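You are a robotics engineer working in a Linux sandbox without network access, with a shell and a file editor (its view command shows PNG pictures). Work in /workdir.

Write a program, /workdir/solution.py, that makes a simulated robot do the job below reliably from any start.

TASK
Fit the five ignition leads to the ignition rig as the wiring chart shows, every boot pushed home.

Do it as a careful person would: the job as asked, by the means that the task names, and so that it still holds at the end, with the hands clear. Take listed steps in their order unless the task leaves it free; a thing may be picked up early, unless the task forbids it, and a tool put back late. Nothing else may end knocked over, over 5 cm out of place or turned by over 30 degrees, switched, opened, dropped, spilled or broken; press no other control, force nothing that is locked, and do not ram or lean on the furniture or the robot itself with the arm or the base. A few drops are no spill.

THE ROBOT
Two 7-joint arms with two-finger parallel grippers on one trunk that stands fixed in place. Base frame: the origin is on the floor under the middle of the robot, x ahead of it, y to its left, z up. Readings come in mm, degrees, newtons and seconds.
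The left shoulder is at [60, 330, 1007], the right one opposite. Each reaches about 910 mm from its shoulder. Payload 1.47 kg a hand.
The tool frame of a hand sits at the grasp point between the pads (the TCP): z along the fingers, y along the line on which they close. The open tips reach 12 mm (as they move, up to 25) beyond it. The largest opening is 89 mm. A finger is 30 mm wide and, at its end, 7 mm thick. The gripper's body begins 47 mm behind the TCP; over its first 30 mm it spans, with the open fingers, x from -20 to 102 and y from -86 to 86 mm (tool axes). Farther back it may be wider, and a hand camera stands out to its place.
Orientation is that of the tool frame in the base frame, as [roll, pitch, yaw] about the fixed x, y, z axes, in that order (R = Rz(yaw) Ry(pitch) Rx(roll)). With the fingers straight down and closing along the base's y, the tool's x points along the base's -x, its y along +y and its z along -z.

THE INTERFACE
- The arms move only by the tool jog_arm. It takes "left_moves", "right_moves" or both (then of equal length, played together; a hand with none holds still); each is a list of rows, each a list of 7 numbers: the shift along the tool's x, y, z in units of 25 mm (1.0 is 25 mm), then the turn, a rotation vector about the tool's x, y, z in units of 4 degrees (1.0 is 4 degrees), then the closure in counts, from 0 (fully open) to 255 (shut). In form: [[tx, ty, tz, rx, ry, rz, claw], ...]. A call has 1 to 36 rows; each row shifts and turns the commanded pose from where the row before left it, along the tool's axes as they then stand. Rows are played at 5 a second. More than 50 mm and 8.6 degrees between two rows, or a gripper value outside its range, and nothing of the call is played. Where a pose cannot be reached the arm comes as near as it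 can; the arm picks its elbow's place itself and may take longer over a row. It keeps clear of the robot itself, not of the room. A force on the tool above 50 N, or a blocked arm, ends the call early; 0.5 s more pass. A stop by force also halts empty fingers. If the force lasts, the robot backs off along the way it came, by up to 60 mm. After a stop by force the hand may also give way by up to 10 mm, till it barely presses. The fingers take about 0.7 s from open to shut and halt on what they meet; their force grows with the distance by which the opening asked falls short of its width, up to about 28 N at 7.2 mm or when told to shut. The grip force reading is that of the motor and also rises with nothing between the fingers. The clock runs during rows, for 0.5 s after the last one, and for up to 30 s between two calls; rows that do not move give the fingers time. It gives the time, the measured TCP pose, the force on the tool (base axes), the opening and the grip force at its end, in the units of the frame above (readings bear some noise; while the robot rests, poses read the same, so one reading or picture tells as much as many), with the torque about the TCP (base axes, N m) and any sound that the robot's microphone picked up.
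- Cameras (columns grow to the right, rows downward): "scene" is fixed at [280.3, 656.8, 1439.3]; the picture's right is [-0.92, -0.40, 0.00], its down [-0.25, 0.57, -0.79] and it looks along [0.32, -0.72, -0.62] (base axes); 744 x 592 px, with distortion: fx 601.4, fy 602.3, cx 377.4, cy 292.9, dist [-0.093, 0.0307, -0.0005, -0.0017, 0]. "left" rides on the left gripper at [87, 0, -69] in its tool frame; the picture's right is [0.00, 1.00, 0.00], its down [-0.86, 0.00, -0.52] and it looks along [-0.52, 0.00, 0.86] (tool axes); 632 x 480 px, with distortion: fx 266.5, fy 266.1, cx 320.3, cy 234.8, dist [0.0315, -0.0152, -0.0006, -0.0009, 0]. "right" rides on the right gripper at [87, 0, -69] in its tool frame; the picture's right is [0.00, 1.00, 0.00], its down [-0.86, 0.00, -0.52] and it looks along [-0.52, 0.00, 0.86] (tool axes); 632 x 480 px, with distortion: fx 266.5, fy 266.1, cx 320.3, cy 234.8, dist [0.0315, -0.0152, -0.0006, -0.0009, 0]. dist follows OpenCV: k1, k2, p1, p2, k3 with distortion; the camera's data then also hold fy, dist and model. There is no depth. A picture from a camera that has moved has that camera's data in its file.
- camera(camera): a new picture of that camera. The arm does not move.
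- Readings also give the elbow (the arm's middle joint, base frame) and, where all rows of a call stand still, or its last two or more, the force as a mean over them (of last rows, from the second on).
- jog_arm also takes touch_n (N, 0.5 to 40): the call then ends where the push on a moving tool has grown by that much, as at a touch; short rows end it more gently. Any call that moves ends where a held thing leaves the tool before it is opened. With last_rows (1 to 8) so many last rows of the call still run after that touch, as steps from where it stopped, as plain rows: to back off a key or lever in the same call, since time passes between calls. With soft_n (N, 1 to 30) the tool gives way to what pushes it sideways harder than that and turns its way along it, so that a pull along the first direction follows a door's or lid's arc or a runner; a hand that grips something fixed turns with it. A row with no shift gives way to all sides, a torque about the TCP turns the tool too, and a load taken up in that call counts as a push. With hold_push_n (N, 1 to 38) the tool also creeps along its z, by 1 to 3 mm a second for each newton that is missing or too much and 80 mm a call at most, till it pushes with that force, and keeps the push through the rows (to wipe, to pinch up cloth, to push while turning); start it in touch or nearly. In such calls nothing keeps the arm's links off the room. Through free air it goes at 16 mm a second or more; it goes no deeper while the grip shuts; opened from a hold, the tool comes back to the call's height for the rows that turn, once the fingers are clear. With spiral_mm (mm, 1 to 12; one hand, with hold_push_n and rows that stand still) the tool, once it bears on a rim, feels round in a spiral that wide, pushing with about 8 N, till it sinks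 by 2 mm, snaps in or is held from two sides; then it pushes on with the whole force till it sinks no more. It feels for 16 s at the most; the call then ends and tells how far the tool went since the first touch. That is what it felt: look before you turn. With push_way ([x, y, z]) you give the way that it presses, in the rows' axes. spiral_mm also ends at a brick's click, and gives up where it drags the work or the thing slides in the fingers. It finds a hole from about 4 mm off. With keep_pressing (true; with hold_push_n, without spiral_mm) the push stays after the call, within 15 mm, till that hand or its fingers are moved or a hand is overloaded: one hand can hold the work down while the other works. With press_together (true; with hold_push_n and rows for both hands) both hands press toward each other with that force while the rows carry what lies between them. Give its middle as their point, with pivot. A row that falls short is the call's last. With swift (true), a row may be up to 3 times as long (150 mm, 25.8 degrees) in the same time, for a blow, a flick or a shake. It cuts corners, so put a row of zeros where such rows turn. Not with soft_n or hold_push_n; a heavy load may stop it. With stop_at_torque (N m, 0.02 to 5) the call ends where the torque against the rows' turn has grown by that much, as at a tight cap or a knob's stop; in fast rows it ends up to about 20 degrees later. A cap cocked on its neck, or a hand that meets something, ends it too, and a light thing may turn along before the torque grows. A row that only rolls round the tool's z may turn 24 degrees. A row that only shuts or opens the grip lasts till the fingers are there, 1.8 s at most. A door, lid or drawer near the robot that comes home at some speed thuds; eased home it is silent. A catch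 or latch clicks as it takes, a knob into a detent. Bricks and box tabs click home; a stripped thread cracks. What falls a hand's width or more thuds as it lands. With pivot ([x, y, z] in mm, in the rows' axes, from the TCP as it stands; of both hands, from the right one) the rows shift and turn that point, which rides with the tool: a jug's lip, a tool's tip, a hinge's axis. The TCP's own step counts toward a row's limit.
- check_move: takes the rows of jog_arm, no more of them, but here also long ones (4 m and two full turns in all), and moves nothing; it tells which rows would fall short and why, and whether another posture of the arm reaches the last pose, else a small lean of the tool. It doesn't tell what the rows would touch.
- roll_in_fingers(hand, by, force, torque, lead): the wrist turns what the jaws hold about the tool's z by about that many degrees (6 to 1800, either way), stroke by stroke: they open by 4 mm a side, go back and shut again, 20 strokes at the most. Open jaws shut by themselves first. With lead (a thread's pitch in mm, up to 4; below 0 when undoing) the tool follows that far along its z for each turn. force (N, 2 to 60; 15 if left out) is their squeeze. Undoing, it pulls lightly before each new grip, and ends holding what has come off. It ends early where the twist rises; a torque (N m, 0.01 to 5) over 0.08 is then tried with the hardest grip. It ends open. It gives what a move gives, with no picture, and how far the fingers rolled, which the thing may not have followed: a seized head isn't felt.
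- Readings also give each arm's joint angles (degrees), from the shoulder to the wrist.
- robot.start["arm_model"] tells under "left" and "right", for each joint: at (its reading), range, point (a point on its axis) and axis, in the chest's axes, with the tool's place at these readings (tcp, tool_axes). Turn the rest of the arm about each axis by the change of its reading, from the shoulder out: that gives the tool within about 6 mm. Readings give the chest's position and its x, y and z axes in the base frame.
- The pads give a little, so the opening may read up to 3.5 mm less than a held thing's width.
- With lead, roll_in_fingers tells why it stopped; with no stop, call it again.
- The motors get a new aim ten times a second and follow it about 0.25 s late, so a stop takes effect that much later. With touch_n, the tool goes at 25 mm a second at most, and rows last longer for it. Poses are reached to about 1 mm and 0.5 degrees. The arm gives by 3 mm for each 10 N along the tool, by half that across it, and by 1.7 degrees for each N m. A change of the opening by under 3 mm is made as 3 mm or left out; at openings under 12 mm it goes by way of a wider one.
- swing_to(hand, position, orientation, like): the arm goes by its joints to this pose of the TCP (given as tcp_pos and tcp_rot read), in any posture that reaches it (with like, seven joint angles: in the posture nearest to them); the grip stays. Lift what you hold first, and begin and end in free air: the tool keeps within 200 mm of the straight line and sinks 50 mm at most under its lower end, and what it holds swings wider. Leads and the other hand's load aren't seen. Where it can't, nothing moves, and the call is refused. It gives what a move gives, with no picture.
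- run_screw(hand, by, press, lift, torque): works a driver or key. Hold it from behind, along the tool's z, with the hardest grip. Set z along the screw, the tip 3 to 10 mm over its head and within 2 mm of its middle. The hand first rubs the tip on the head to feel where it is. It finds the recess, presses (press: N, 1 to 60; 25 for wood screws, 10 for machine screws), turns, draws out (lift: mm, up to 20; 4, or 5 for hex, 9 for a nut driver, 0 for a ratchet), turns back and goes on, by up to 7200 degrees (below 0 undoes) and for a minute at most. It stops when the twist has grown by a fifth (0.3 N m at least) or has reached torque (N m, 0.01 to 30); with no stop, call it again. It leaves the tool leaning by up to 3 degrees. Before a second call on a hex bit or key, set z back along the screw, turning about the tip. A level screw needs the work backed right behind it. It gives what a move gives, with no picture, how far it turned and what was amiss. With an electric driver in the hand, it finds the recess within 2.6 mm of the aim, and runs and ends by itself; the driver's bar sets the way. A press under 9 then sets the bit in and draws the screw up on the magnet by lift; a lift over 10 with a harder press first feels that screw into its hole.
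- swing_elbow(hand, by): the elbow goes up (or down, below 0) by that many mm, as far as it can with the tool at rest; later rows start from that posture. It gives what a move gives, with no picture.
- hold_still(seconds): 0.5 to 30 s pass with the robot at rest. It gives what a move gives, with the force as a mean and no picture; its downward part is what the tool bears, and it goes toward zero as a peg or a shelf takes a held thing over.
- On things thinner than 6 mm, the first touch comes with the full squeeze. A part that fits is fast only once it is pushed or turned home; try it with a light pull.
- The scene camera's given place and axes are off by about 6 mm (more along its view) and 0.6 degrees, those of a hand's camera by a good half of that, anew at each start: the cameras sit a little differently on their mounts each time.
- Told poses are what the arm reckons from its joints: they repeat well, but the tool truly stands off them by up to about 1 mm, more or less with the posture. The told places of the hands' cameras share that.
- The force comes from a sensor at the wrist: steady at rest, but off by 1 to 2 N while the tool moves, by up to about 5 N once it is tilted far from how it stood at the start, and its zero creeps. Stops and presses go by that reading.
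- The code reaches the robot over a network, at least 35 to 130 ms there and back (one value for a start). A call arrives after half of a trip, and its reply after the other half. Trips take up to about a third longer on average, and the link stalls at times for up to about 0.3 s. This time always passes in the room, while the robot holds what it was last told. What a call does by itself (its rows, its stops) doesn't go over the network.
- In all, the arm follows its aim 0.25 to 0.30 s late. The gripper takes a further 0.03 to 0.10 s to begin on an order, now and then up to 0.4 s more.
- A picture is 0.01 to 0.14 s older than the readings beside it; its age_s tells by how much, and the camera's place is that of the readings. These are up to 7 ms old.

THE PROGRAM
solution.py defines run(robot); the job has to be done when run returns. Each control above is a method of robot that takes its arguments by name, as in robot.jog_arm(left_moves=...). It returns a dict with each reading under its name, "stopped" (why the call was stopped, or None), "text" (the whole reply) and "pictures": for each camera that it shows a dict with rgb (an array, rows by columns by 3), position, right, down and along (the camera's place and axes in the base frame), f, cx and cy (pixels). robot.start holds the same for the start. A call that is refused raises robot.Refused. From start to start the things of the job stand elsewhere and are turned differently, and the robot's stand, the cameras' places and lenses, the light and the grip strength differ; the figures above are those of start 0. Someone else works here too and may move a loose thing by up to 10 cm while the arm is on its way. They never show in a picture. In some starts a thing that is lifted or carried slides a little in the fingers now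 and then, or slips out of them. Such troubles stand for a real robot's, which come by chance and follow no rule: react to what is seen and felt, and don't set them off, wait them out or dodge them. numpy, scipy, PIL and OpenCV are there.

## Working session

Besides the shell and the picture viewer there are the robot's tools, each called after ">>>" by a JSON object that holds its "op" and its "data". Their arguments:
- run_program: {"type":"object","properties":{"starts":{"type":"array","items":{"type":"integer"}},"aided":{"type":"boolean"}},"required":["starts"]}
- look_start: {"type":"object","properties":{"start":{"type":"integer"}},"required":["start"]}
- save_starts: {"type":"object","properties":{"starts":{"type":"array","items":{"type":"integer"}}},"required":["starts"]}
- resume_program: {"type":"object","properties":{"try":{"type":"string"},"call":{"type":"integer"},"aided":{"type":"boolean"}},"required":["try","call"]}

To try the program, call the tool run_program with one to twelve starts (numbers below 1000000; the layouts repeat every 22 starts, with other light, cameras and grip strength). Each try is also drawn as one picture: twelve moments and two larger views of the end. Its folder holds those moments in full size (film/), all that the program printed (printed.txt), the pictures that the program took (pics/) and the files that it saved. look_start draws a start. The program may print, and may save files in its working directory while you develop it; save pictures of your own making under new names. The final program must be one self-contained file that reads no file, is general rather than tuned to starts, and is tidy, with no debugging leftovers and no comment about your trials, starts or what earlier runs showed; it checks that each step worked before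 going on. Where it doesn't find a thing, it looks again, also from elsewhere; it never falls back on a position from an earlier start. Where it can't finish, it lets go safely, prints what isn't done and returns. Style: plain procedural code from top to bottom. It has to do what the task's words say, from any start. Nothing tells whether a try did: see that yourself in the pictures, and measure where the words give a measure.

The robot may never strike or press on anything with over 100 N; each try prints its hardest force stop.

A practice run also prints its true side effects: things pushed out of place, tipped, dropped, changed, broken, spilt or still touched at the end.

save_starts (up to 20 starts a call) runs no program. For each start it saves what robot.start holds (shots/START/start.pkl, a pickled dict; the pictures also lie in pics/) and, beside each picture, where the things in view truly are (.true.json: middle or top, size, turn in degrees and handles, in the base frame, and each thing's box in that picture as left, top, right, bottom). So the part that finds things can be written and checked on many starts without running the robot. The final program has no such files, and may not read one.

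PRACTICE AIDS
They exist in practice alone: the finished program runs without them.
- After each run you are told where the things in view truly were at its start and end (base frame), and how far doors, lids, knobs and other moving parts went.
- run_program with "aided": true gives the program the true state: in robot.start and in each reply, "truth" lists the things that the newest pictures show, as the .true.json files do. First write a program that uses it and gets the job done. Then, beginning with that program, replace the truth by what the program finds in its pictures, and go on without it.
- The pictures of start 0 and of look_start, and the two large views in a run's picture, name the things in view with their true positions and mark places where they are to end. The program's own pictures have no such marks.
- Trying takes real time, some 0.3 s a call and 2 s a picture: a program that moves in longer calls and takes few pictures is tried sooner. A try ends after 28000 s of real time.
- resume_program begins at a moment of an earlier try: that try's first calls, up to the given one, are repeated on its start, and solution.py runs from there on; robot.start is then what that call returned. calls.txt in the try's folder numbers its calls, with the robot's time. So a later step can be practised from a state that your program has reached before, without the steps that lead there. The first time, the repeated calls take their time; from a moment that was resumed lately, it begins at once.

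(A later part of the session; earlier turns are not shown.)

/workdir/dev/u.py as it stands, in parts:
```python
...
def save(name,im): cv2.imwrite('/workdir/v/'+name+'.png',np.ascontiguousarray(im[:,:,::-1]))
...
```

View /workdir/runs/068_start610007/film.png

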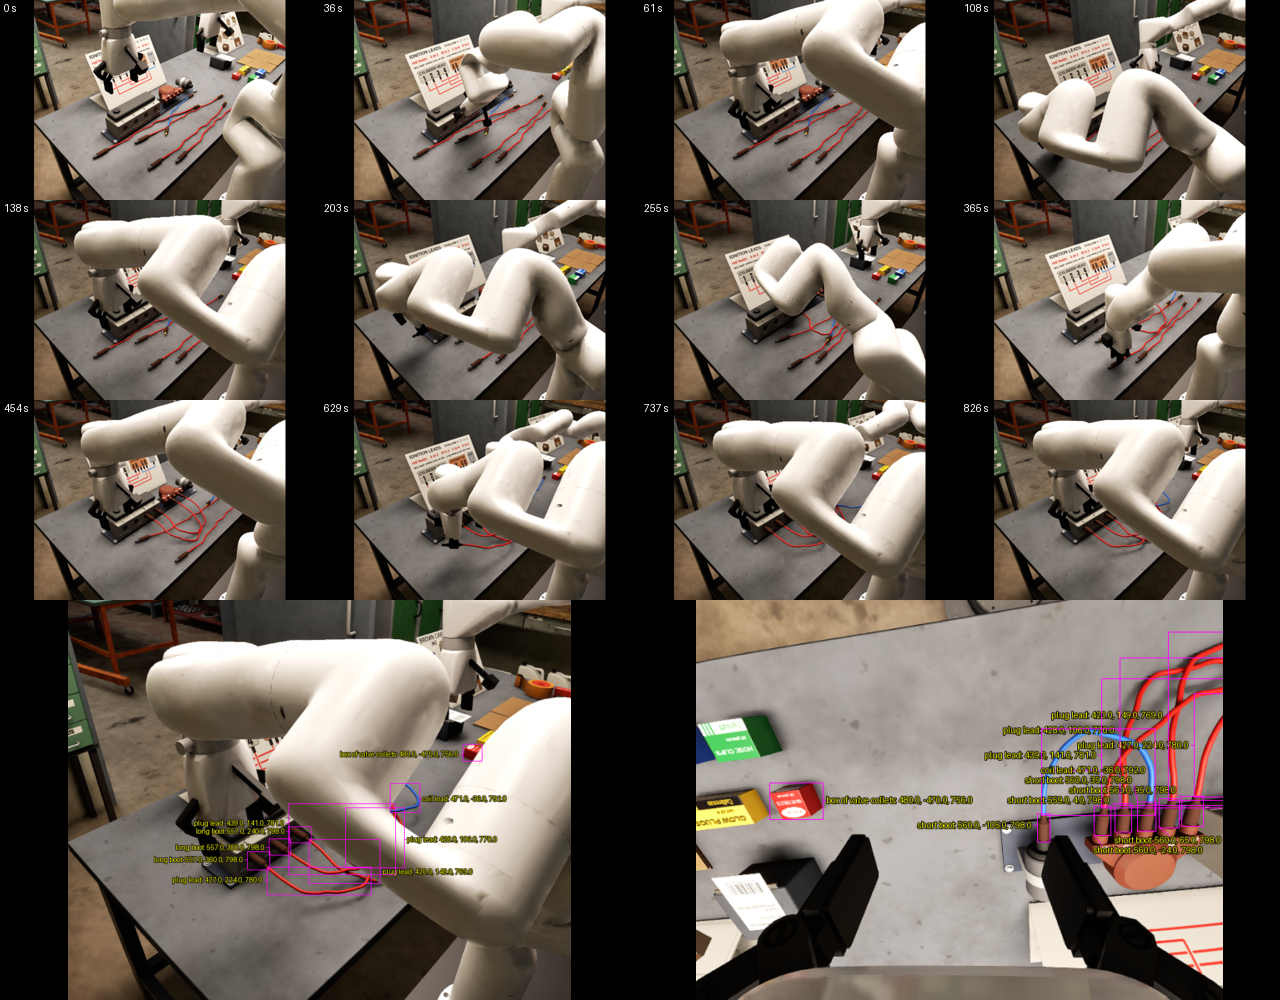

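View /workdir/runs/068_start610003/film.png

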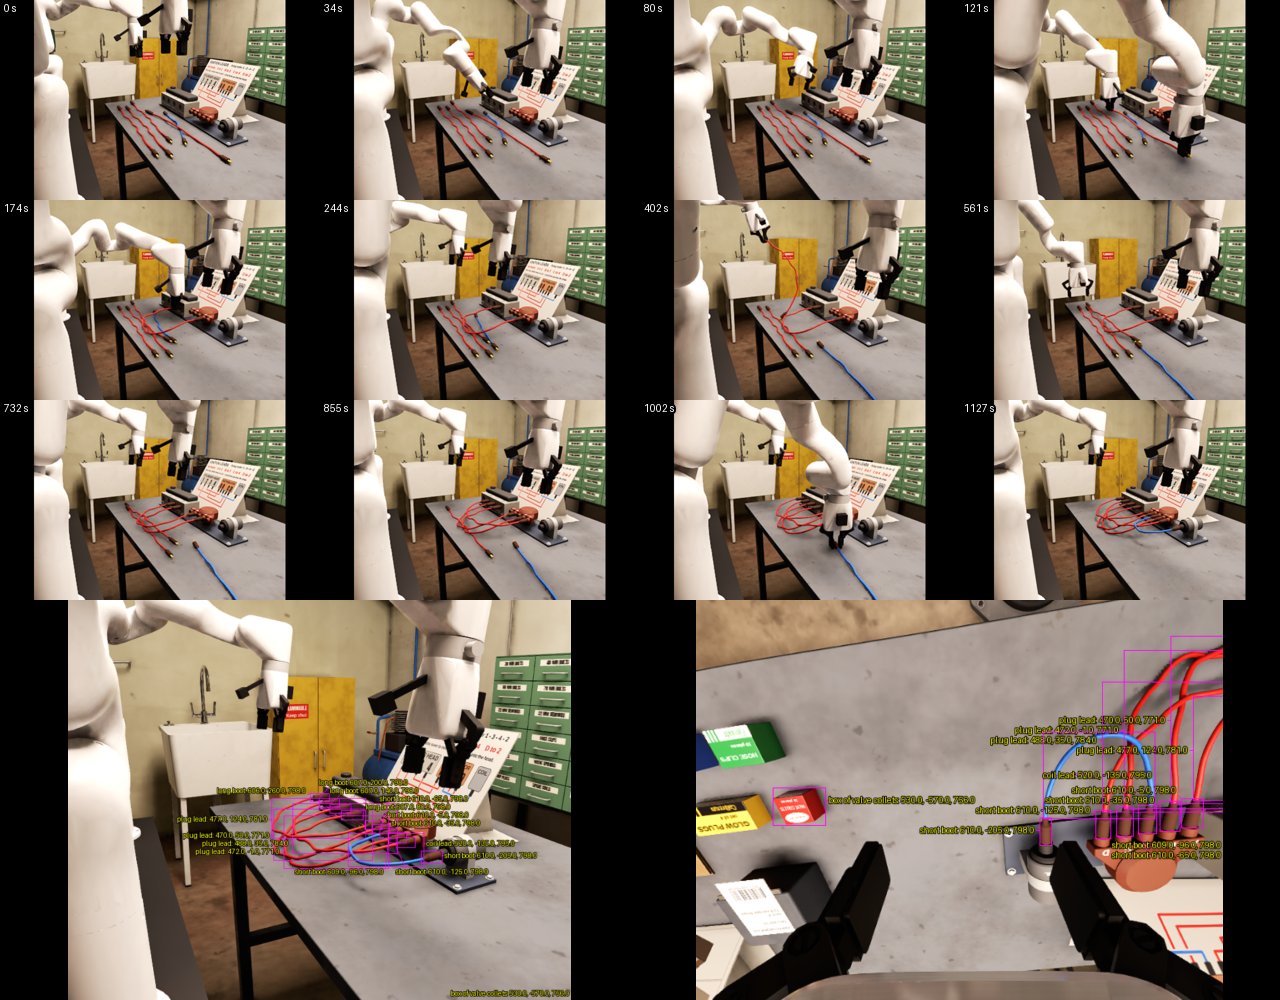

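```bash
cd /workdir && ls runs/068_start610007 && ls runs/068_start610007/pics | grep png | head -30 && head -40 runs/068_start610007/calls.txt | cut -c1-140
```

```text
calls.txt
film
film.png
pics
printed.txt
solution.py
000_left.png
000_right.png
000_scene.png
005_right.png
008_right.png
010_right.png
013_right.png
015_right.png
018_right.png
020_right.png
024_left.png
027_left.png
029_left.png
032_left.png
034_left.png
040_right.png
046_left.png
048_left.png
051_right.png
053_right.png
056_left.png
064_left.png
070_right.png
073_right.png
092_left.png
094_left.png
097_right.png
099_right.png
102_left.png
109_left.png
1 7.3 s swing_to
2 8.9 s swing_to
3 11.4 s jog_arm
4 11.6 s camera
5 13.9 s jog_arm
6 14.1 s camera
7 17.0 s jog_arm
8 17.2 s camera
9 20.0 s jog_arm
10 20.1 s camera
11 22.8 s jog_arm
12 22.9 s camera
13 25.7 s jog_arm
14 25.9 s camera
15 28.3 s jog_arm
16 28.5 s camera
17 30.9 s jog_arm
18 33.4 s jog_arm
19 33.5 s camera
20 36.5 s jog_arm
21 36.6 s camera
22 39.3 s jog_arm
23 39.5 s camera
24 43.0 s jog_arm
25 43.2 s camera
26 45.8 s jog_arm
27 46.0 s camera
28 48.5 s jog_arm
29 52.9 s swing_to
30 56.1 s jog_arm
31 56.3 s camera
32 57.5 s jog_arm
33 58.3 s swing_to
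34 61.2 s jog_arm
35 63.5 s jog_arm
36 63.7 s camera
37 66.0 s jog_arm
38 66.2 s camera
39 68.5 s jog_arm
40 68.6 s camera
```

```bash
cd /workdir && python3 -c "
from PIL import Image
n=['005_right','008_right','010_right','013_right','015_right','018_right','020_right','024_left','034_left']
W=Image.new('RGB',(632*3,480*3))
for i,k in enumerate(n): W.paste(Image.open(f'runs/068_start610007/pics/{k}.png').convert('RGB').rotate(180),(632*(i%3),480*(i//3)))
W.save('v/chart_check_068.png')"
```

```text
(no output)
```

View /workdir/v/chart_check_068.png

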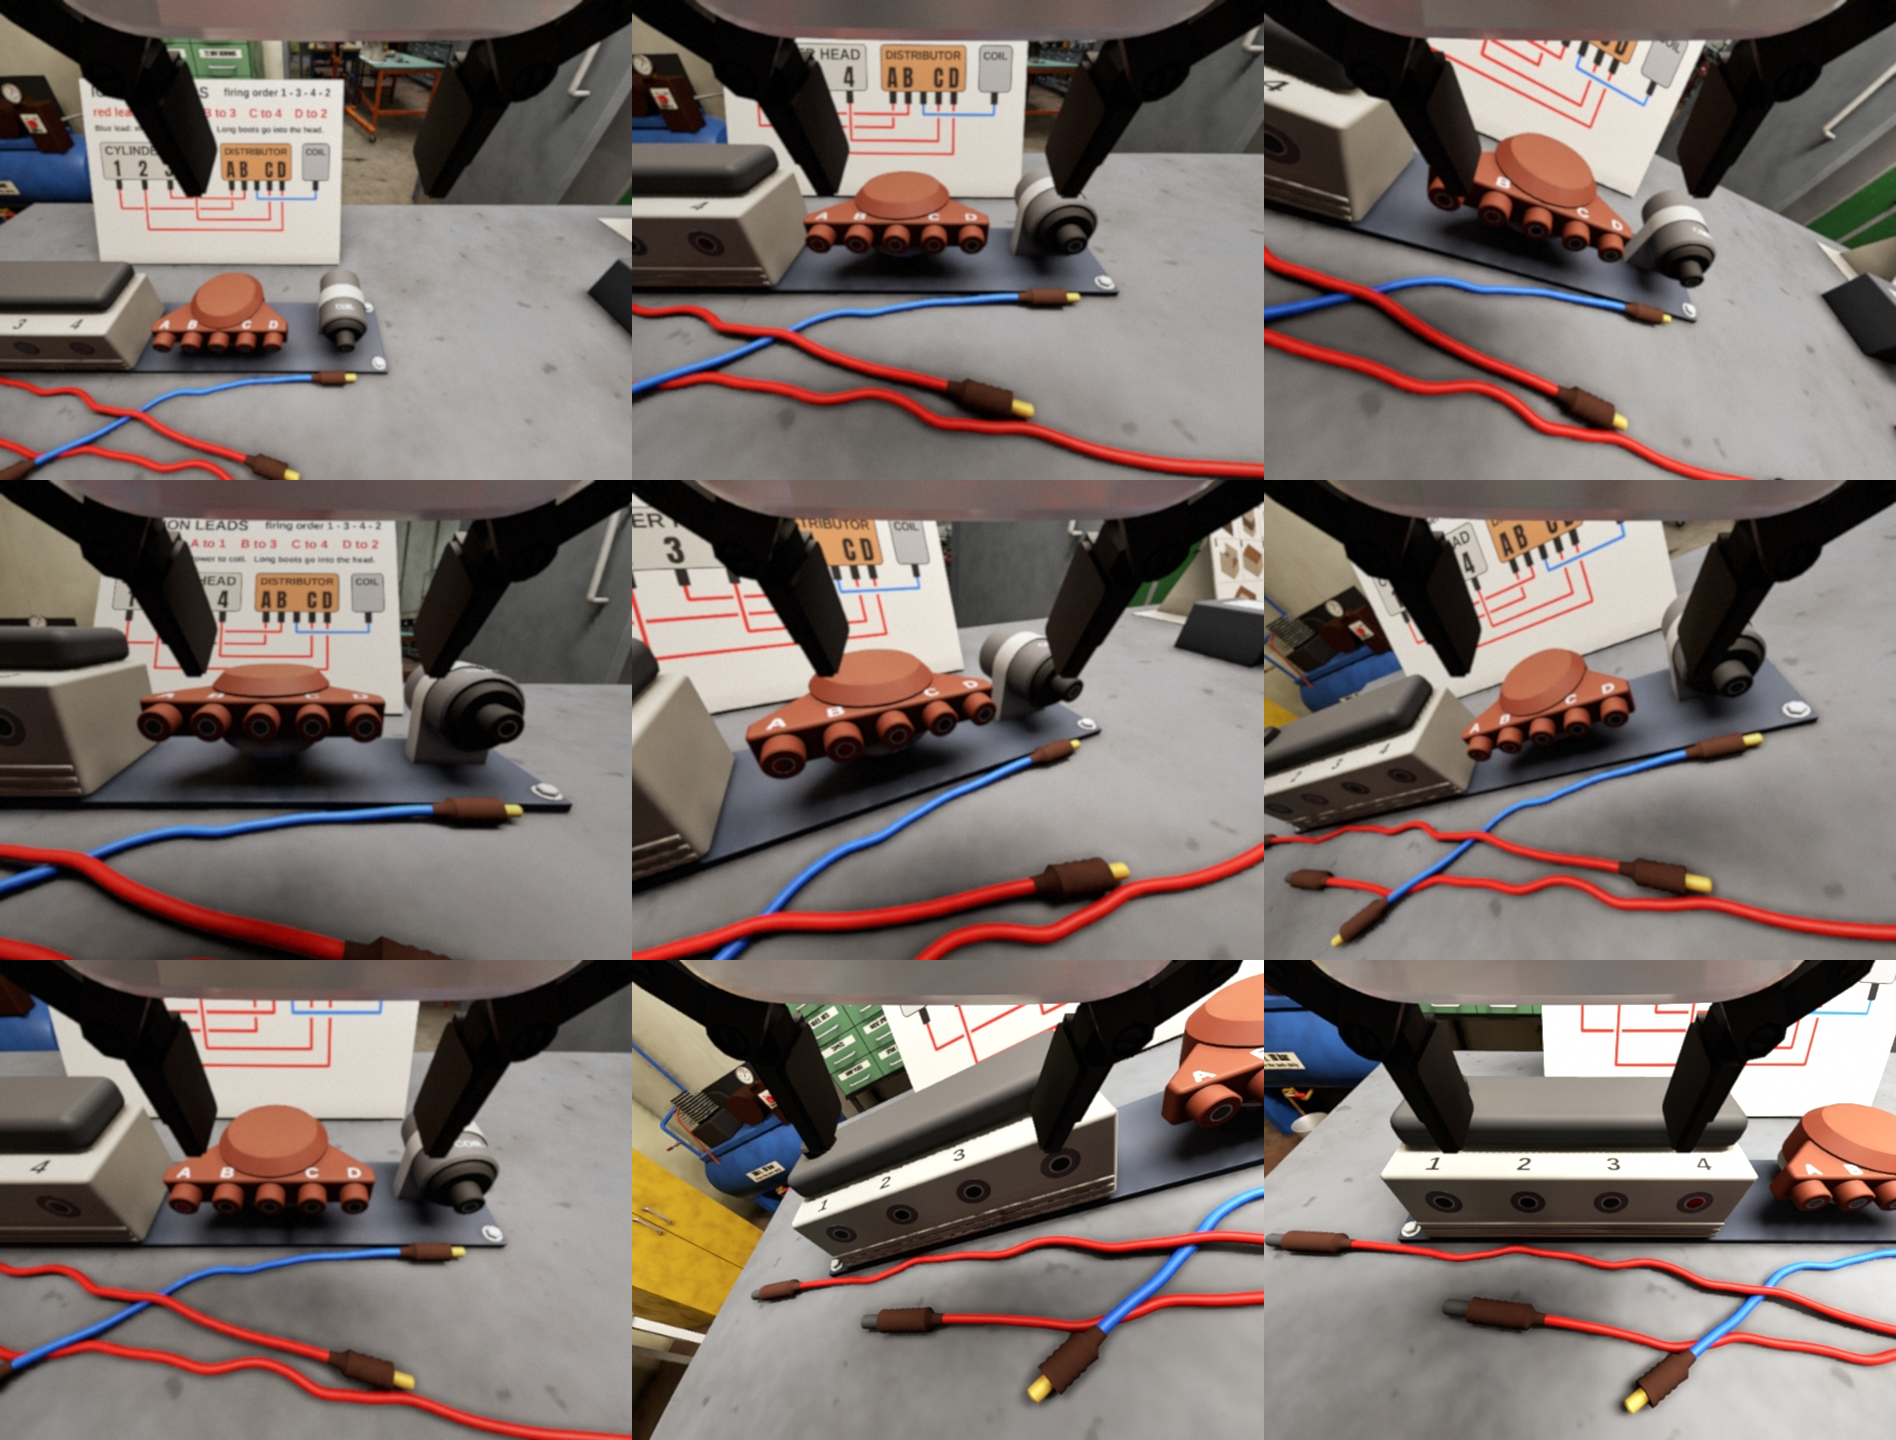

